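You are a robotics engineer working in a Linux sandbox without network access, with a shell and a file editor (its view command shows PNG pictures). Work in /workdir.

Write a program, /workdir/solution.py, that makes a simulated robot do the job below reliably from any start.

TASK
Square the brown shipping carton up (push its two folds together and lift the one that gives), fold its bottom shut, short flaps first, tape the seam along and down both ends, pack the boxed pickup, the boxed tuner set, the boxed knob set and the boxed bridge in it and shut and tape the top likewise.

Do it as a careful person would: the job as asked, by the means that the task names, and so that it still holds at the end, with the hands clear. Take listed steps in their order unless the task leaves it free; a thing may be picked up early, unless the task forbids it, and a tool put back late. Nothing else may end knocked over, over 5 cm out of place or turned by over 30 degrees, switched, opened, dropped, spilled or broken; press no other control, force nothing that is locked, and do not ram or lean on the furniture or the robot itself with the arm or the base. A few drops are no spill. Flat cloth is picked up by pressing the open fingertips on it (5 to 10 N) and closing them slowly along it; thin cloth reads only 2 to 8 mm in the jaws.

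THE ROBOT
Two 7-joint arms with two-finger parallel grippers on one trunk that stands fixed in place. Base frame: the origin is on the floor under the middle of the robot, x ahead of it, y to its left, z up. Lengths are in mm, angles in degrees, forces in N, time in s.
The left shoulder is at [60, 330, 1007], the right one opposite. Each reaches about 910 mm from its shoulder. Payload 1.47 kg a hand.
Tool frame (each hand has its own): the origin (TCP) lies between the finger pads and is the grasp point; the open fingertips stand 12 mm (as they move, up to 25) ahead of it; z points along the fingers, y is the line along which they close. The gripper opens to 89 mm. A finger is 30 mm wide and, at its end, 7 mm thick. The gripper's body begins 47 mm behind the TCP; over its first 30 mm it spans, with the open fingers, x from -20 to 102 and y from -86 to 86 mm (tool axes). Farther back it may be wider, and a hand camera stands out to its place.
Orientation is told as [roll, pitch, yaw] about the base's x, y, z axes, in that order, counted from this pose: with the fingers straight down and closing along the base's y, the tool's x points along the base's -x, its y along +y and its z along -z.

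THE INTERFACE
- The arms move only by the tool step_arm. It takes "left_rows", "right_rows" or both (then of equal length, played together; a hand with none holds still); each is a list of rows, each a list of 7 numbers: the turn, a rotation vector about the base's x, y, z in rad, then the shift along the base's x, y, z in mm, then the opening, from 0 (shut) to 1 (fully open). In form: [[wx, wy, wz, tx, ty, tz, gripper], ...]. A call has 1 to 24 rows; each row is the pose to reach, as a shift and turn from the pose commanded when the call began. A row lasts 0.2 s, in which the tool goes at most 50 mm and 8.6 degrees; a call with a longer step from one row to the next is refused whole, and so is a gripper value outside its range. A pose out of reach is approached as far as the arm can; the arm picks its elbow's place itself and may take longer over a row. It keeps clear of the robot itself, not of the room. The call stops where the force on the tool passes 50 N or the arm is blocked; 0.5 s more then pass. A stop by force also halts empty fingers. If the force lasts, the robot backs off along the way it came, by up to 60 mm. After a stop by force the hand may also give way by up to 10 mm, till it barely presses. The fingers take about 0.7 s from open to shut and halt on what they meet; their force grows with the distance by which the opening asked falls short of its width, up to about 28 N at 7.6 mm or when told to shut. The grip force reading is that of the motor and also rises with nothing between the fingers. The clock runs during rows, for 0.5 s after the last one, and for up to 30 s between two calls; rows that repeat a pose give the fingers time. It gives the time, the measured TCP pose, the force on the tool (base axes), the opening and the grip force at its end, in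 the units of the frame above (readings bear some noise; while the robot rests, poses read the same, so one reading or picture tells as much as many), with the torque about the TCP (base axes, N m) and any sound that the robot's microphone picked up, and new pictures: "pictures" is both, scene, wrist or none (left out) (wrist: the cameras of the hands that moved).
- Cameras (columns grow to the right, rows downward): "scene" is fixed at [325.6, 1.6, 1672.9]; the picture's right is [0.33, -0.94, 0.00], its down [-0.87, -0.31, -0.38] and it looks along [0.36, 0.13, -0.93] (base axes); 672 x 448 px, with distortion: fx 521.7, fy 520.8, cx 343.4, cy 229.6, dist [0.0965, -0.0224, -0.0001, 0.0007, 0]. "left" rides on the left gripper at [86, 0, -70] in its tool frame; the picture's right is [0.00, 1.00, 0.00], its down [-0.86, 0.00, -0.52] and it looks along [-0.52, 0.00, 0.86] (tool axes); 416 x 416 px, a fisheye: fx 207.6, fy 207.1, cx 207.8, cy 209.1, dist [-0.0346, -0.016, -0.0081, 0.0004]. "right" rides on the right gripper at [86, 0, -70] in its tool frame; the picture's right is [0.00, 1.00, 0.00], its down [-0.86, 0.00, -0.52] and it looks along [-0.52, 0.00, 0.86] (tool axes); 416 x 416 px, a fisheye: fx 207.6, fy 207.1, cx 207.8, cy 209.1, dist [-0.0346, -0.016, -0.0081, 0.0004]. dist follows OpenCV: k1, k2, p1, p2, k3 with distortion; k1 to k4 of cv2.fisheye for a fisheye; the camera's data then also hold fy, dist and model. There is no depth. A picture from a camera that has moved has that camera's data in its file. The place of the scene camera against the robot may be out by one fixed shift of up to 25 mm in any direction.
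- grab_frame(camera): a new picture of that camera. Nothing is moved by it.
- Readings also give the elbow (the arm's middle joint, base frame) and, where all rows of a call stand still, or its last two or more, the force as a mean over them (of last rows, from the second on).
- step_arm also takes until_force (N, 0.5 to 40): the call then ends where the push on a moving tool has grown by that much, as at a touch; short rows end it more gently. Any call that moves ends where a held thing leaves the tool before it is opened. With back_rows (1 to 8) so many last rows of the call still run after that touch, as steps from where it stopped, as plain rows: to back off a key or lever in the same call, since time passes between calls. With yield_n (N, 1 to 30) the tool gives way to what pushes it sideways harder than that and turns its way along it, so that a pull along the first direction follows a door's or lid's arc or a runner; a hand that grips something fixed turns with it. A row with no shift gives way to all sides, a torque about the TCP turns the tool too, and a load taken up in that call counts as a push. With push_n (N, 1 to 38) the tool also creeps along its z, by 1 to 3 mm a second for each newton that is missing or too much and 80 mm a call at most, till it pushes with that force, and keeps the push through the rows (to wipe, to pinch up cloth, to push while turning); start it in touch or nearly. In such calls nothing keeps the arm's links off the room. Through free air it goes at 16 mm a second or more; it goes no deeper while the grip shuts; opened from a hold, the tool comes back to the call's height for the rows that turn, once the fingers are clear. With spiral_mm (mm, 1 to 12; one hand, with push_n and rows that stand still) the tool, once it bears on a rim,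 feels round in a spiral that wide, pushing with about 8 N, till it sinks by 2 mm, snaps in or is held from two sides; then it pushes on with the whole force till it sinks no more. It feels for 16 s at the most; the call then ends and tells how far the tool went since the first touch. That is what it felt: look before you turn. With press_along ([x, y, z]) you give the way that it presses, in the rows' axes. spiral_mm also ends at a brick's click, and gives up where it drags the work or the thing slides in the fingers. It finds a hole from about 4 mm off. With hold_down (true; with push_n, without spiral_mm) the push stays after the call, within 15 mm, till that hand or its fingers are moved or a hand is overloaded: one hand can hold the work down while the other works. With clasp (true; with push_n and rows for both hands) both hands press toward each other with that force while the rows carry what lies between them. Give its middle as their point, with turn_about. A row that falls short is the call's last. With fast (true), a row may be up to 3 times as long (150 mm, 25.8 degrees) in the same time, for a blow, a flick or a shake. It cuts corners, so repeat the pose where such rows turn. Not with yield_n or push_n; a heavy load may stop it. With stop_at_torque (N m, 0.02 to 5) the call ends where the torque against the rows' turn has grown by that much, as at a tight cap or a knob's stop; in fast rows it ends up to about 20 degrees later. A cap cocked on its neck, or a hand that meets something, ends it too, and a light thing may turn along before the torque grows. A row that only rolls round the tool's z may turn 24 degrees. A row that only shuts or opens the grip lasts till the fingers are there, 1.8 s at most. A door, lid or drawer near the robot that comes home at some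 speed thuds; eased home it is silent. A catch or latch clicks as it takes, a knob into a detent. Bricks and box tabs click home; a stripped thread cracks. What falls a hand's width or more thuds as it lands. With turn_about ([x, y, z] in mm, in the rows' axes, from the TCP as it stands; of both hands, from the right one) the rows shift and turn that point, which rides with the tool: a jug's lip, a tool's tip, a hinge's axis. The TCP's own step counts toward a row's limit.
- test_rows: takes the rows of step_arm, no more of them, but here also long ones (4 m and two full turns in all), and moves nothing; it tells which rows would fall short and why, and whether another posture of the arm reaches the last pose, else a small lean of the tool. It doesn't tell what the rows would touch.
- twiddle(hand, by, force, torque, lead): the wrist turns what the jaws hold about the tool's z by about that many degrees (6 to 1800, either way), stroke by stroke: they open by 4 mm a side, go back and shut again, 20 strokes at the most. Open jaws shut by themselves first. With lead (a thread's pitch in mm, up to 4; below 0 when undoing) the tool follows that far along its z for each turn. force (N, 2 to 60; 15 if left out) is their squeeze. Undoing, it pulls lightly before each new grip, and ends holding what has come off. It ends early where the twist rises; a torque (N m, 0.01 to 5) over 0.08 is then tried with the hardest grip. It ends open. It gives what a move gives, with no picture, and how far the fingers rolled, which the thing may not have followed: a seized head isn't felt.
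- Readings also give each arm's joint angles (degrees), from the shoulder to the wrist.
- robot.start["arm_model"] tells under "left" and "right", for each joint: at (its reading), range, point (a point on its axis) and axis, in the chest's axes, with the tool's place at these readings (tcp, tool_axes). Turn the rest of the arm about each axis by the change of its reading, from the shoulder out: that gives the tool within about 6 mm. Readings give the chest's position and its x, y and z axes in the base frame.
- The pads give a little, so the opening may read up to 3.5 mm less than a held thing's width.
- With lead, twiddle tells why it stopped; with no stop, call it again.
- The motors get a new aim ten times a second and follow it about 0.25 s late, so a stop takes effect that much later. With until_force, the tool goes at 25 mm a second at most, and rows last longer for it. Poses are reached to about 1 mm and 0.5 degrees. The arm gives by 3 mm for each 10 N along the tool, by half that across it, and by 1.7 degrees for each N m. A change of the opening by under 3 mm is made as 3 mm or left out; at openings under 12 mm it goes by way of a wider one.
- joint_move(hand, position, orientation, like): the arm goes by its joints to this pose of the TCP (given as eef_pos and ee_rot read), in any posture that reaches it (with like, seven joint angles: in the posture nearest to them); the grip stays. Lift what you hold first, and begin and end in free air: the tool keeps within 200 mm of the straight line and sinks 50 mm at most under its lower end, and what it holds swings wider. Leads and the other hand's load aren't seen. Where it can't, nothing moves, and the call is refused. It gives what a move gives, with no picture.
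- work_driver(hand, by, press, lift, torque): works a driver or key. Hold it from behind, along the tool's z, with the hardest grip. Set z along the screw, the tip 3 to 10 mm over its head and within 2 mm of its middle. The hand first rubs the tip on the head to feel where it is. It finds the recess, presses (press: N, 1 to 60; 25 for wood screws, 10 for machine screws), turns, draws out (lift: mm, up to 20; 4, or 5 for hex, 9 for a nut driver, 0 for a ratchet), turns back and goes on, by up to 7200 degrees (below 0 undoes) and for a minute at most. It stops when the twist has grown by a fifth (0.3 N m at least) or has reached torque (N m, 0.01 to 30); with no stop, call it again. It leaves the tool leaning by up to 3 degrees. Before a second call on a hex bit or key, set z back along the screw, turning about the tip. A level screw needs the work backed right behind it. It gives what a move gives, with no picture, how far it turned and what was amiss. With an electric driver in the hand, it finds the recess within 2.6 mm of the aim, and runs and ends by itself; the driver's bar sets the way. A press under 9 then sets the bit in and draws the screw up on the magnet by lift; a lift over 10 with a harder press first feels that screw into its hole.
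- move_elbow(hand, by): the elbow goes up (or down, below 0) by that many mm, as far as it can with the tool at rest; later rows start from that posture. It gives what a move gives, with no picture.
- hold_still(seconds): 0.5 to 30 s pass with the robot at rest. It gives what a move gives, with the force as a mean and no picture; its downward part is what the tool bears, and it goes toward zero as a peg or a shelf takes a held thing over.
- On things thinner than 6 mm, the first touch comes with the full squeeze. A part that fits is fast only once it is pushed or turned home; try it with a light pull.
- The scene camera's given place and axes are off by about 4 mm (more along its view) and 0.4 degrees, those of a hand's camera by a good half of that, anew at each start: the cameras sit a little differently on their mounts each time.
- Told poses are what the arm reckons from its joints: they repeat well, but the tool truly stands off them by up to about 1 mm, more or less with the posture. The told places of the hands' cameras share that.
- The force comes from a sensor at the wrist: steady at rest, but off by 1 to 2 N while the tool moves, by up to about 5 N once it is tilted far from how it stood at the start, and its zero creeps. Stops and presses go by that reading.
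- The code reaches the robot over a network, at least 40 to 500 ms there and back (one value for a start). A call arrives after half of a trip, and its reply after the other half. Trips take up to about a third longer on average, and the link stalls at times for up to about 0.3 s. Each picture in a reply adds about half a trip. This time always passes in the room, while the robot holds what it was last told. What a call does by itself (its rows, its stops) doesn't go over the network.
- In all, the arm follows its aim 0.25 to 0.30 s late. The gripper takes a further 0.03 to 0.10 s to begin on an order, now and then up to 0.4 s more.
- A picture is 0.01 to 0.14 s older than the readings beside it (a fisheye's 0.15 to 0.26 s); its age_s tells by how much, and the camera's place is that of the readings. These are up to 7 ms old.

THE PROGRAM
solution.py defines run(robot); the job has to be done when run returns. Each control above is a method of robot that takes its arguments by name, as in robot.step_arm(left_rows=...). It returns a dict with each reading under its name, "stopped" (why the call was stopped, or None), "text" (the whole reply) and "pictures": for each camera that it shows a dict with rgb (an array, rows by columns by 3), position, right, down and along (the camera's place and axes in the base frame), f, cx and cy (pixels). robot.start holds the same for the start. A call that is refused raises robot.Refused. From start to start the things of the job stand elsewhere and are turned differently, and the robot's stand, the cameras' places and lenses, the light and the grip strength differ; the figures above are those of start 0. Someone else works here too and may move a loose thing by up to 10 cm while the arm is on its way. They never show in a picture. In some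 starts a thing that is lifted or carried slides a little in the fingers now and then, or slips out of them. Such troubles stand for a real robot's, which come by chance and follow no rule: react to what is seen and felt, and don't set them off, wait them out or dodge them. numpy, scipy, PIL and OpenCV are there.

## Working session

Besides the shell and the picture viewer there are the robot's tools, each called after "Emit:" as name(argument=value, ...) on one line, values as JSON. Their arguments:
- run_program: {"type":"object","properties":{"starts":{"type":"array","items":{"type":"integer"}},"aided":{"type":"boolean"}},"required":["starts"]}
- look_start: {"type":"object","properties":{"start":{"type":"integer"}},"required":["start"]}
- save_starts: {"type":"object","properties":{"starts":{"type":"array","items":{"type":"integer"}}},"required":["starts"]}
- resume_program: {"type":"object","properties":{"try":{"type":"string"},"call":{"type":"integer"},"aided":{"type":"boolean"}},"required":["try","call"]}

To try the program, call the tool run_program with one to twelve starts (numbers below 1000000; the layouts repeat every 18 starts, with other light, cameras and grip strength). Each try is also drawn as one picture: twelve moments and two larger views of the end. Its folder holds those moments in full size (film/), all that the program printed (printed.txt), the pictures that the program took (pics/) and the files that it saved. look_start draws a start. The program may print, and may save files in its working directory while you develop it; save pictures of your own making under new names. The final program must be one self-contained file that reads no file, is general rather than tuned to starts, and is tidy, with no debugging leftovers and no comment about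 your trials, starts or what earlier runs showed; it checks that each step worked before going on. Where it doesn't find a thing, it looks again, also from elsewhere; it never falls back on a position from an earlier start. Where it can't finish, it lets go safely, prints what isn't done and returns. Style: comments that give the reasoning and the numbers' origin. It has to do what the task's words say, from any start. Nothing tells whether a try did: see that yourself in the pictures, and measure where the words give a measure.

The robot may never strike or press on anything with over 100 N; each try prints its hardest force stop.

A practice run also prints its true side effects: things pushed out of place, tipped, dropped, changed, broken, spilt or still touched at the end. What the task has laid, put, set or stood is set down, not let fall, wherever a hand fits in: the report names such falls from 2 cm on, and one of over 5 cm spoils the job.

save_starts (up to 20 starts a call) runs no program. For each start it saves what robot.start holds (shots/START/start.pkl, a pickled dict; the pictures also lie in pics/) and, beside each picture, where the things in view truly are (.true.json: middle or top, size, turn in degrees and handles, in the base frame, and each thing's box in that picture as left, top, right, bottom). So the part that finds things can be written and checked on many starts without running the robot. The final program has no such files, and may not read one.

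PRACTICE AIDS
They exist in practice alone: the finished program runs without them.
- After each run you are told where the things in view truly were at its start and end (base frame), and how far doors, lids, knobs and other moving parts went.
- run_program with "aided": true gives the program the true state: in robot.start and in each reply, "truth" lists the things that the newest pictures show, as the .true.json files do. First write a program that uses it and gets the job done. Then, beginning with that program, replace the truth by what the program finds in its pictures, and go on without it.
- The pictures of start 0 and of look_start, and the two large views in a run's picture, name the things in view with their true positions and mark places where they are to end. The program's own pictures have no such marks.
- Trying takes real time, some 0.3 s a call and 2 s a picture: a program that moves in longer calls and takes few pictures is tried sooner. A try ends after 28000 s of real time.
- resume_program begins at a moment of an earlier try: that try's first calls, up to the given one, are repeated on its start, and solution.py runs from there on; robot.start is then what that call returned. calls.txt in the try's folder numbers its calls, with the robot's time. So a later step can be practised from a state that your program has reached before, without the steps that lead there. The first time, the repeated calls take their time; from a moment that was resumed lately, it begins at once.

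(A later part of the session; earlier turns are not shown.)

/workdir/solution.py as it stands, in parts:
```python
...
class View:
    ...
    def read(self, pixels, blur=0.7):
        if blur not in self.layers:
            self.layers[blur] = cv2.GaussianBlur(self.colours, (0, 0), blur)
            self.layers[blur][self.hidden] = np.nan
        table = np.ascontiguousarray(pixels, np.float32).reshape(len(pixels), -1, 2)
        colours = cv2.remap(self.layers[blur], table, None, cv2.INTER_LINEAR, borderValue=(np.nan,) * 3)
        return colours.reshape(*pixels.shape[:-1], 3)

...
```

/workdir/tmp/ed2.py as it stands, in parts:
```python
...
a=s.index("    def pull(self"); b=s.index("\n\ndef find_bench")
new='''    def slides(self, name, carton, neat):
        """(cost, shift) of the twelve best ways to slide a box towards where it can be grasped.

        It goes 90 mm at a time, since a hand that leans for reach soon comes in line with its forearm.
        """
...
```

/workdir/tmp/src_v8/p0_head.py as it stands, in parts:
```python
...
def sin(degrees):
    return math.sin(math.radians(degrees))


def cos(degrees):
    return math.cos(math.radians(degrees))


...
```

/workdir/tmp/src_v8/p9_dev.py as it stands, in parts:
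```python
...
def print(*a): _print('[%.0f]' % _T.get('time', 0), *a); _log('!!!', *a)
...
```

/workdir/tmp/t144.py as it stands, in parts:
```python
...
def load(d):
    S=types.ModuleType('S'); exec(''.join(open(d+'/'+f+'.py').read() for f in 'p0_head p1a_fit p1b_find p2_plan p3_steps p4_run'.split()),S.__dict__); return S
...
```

```bash
cd /workdir && cat > tmp/audit3.py <<'EOF'
"""Per run: bottom seam, bottom ends, contents after the last box is set, top seam, top ends."""
import sys,glob,json,numpy as np
from PIL import Image, ImageDraw
rows=[]
for d in sorted(sum((glob.glob('/workdir/runs/%s*'%r) for r in sys.argv[1:]),[])):
    P=[]
    for f in sorted(glob.glob(d+'/pics/*.json'), key=lambda f:int(f.split('/')[-1].split('_')[0])):
        if 'scene' in f or 'true' in f: continue
        j=json.load(open(f)); P.append((f[:-5]+'.png',np.array(j['position']),np.array(j['along'])))
    b=[i for i,(f,p,a) in enumerate(P) if abs(p[2]-(866+52.75+130))<3 and abs(a[2]+0.86)<0.03 and a[0]<-0.1 and abs(a[1])>0.2]
    z=792.75+230+70*np.cos(np.radians(20))-86*np.sin(np.radians(20))
    parked=[i for i,(f,p,a) in enumerate(P) if abs(p[2]-z)<2.5]
    i=parked[-1]; other=i+1 if 'left' in P[i][0] else i-1
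    k=b[-1] if b else 1
    rows.append((d,[p[0] for p in P[k-1:k+2]]+[P[other][0]]+[p[0] for p in P[-3:]]))
S=170
W=Image.new('RGB',(S*7,S*len(rows)))
for j,(d,r) in enumerate(rows):
    for i,f in enumerate(r):
        im=Image.open(f).convert('RGB').crop((68,50,348,330)).resize((S,S))
        if i==3: im=im.point(lambda v:min(255,int(255*(v/255)**0.6)))
        W.paste(im,(S*i,S*j))
    ImageDraw.Draw(W).text((2,S*j+2),d.split('/')[-1],fill='yellow')
W.save('tmp/a.png')
EOF
./py tmp/audit3.py 104
```

```text
(no output)
```

View /workdir/tmp/a.png

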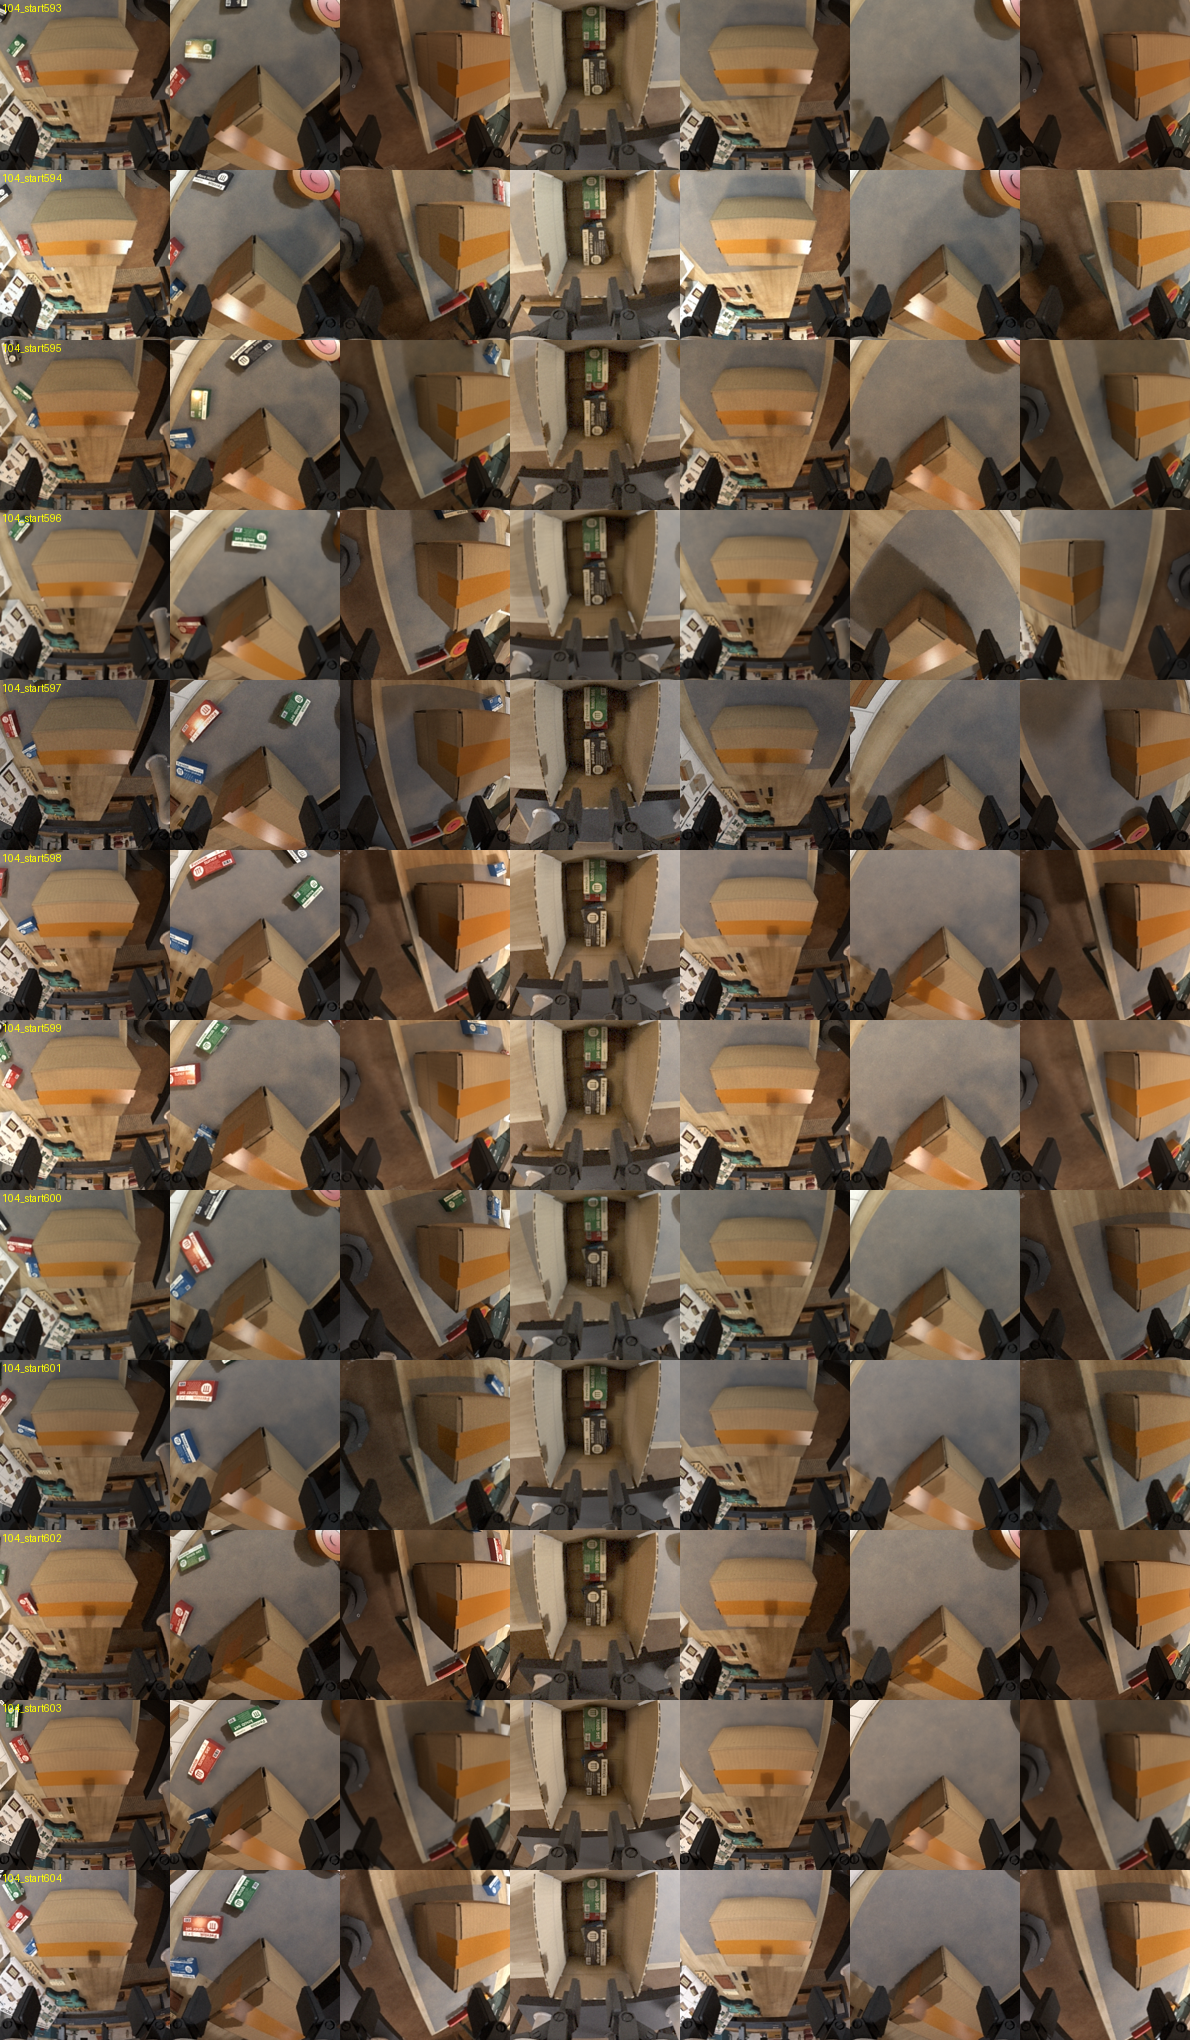

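```bash
cd /workdir && cmp solution.py tmp/final_v8.py && echo same; wc -l solution.py; sed -n 1,24p solution.py; echo ---; grep -nE "open\(|truth|dev only|pickle|np\.load|imread|imwrite|TODO|\b(trial|trials|earlier run|start [0-9]+|practice)\b" solution.py; echo ---; grep -n "print(" solution.py; python3 - <<'EOF'
import ast,re
s=open('/workdir/solution.py').read(); t=ast.parse(s)
names=[n.name for n in ast.walk(t) if isinstance(n,(ast.FunctionDef,ast.ClassDef))]
names+=[x.id for n in t.body if isinstance(n,ast.Assign) for tg in n.targets for x in ast.walk(tg) if isinstance(x,ast.Name)]
print('unused:',[n for n in set(names) if len(re.findall(r'\b%s\b'%n,s))<2 and n not in('run','__repr__')])
EOF
for d in runs/103_* runs/104_*; do [ -s $d/printed.txt ] && sed "s|^|${d##*start} |" $d/printed.txt; done | grep -c "left the"; grep -l "left the" runs/10[34]_*/printed.txt | wc -l; grep -l "slid in" runs/10[34]_*/printed.txt | wc -l; grep -l "no longer" runs/10[34]_*/printed.txt | wc -l; grep -l "Stopped\|not to be made out" runs/10[34]_*/printed.txt | wc -l
```

```text
same
2240 solution.py
"""Set up a shipping carton, tape its bottom, pack four boxes and tape its top.

Lengths are in mm, angles in degrees and forces in N, all in the base frame.
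A carton's own axes are e (along the seam, away from the robot) and u (across
it, to the left). Sizes of the carton, the gun, the boxes and the hand were
measured on the things themselves; where they stand is always taken from
pictures.
"""
import contextlib
import itertools
import math
import re
from collections import namedtuple
from functools import partial

import cv2
import numpy as np
from scipy import ndimage
from scipy.spatial.transform import Rotation

X, Y, Z = np.eye(3)
HANDS = {'left': 1, 'right': -1}        # the side of the robot that each is on
OTHER = {'left': 'right', 'right': 'left'}
TABLE = 740.0
---
---
847:    def by_print(e, u):
1839:                print('Trying to %s: %s.' % (what, trouble))
1874:                print('Letting go: %s.' % trouble)
2224:            print('The %s is not to be made out in the carton, but it was last over it and is nowhere else.' % name)
2239:        print('Stopped: %s. Not done: %s.' % (trouble, '; '.join(step[0] for step in to_do)))
unused: []
9
9
4
6
0
```

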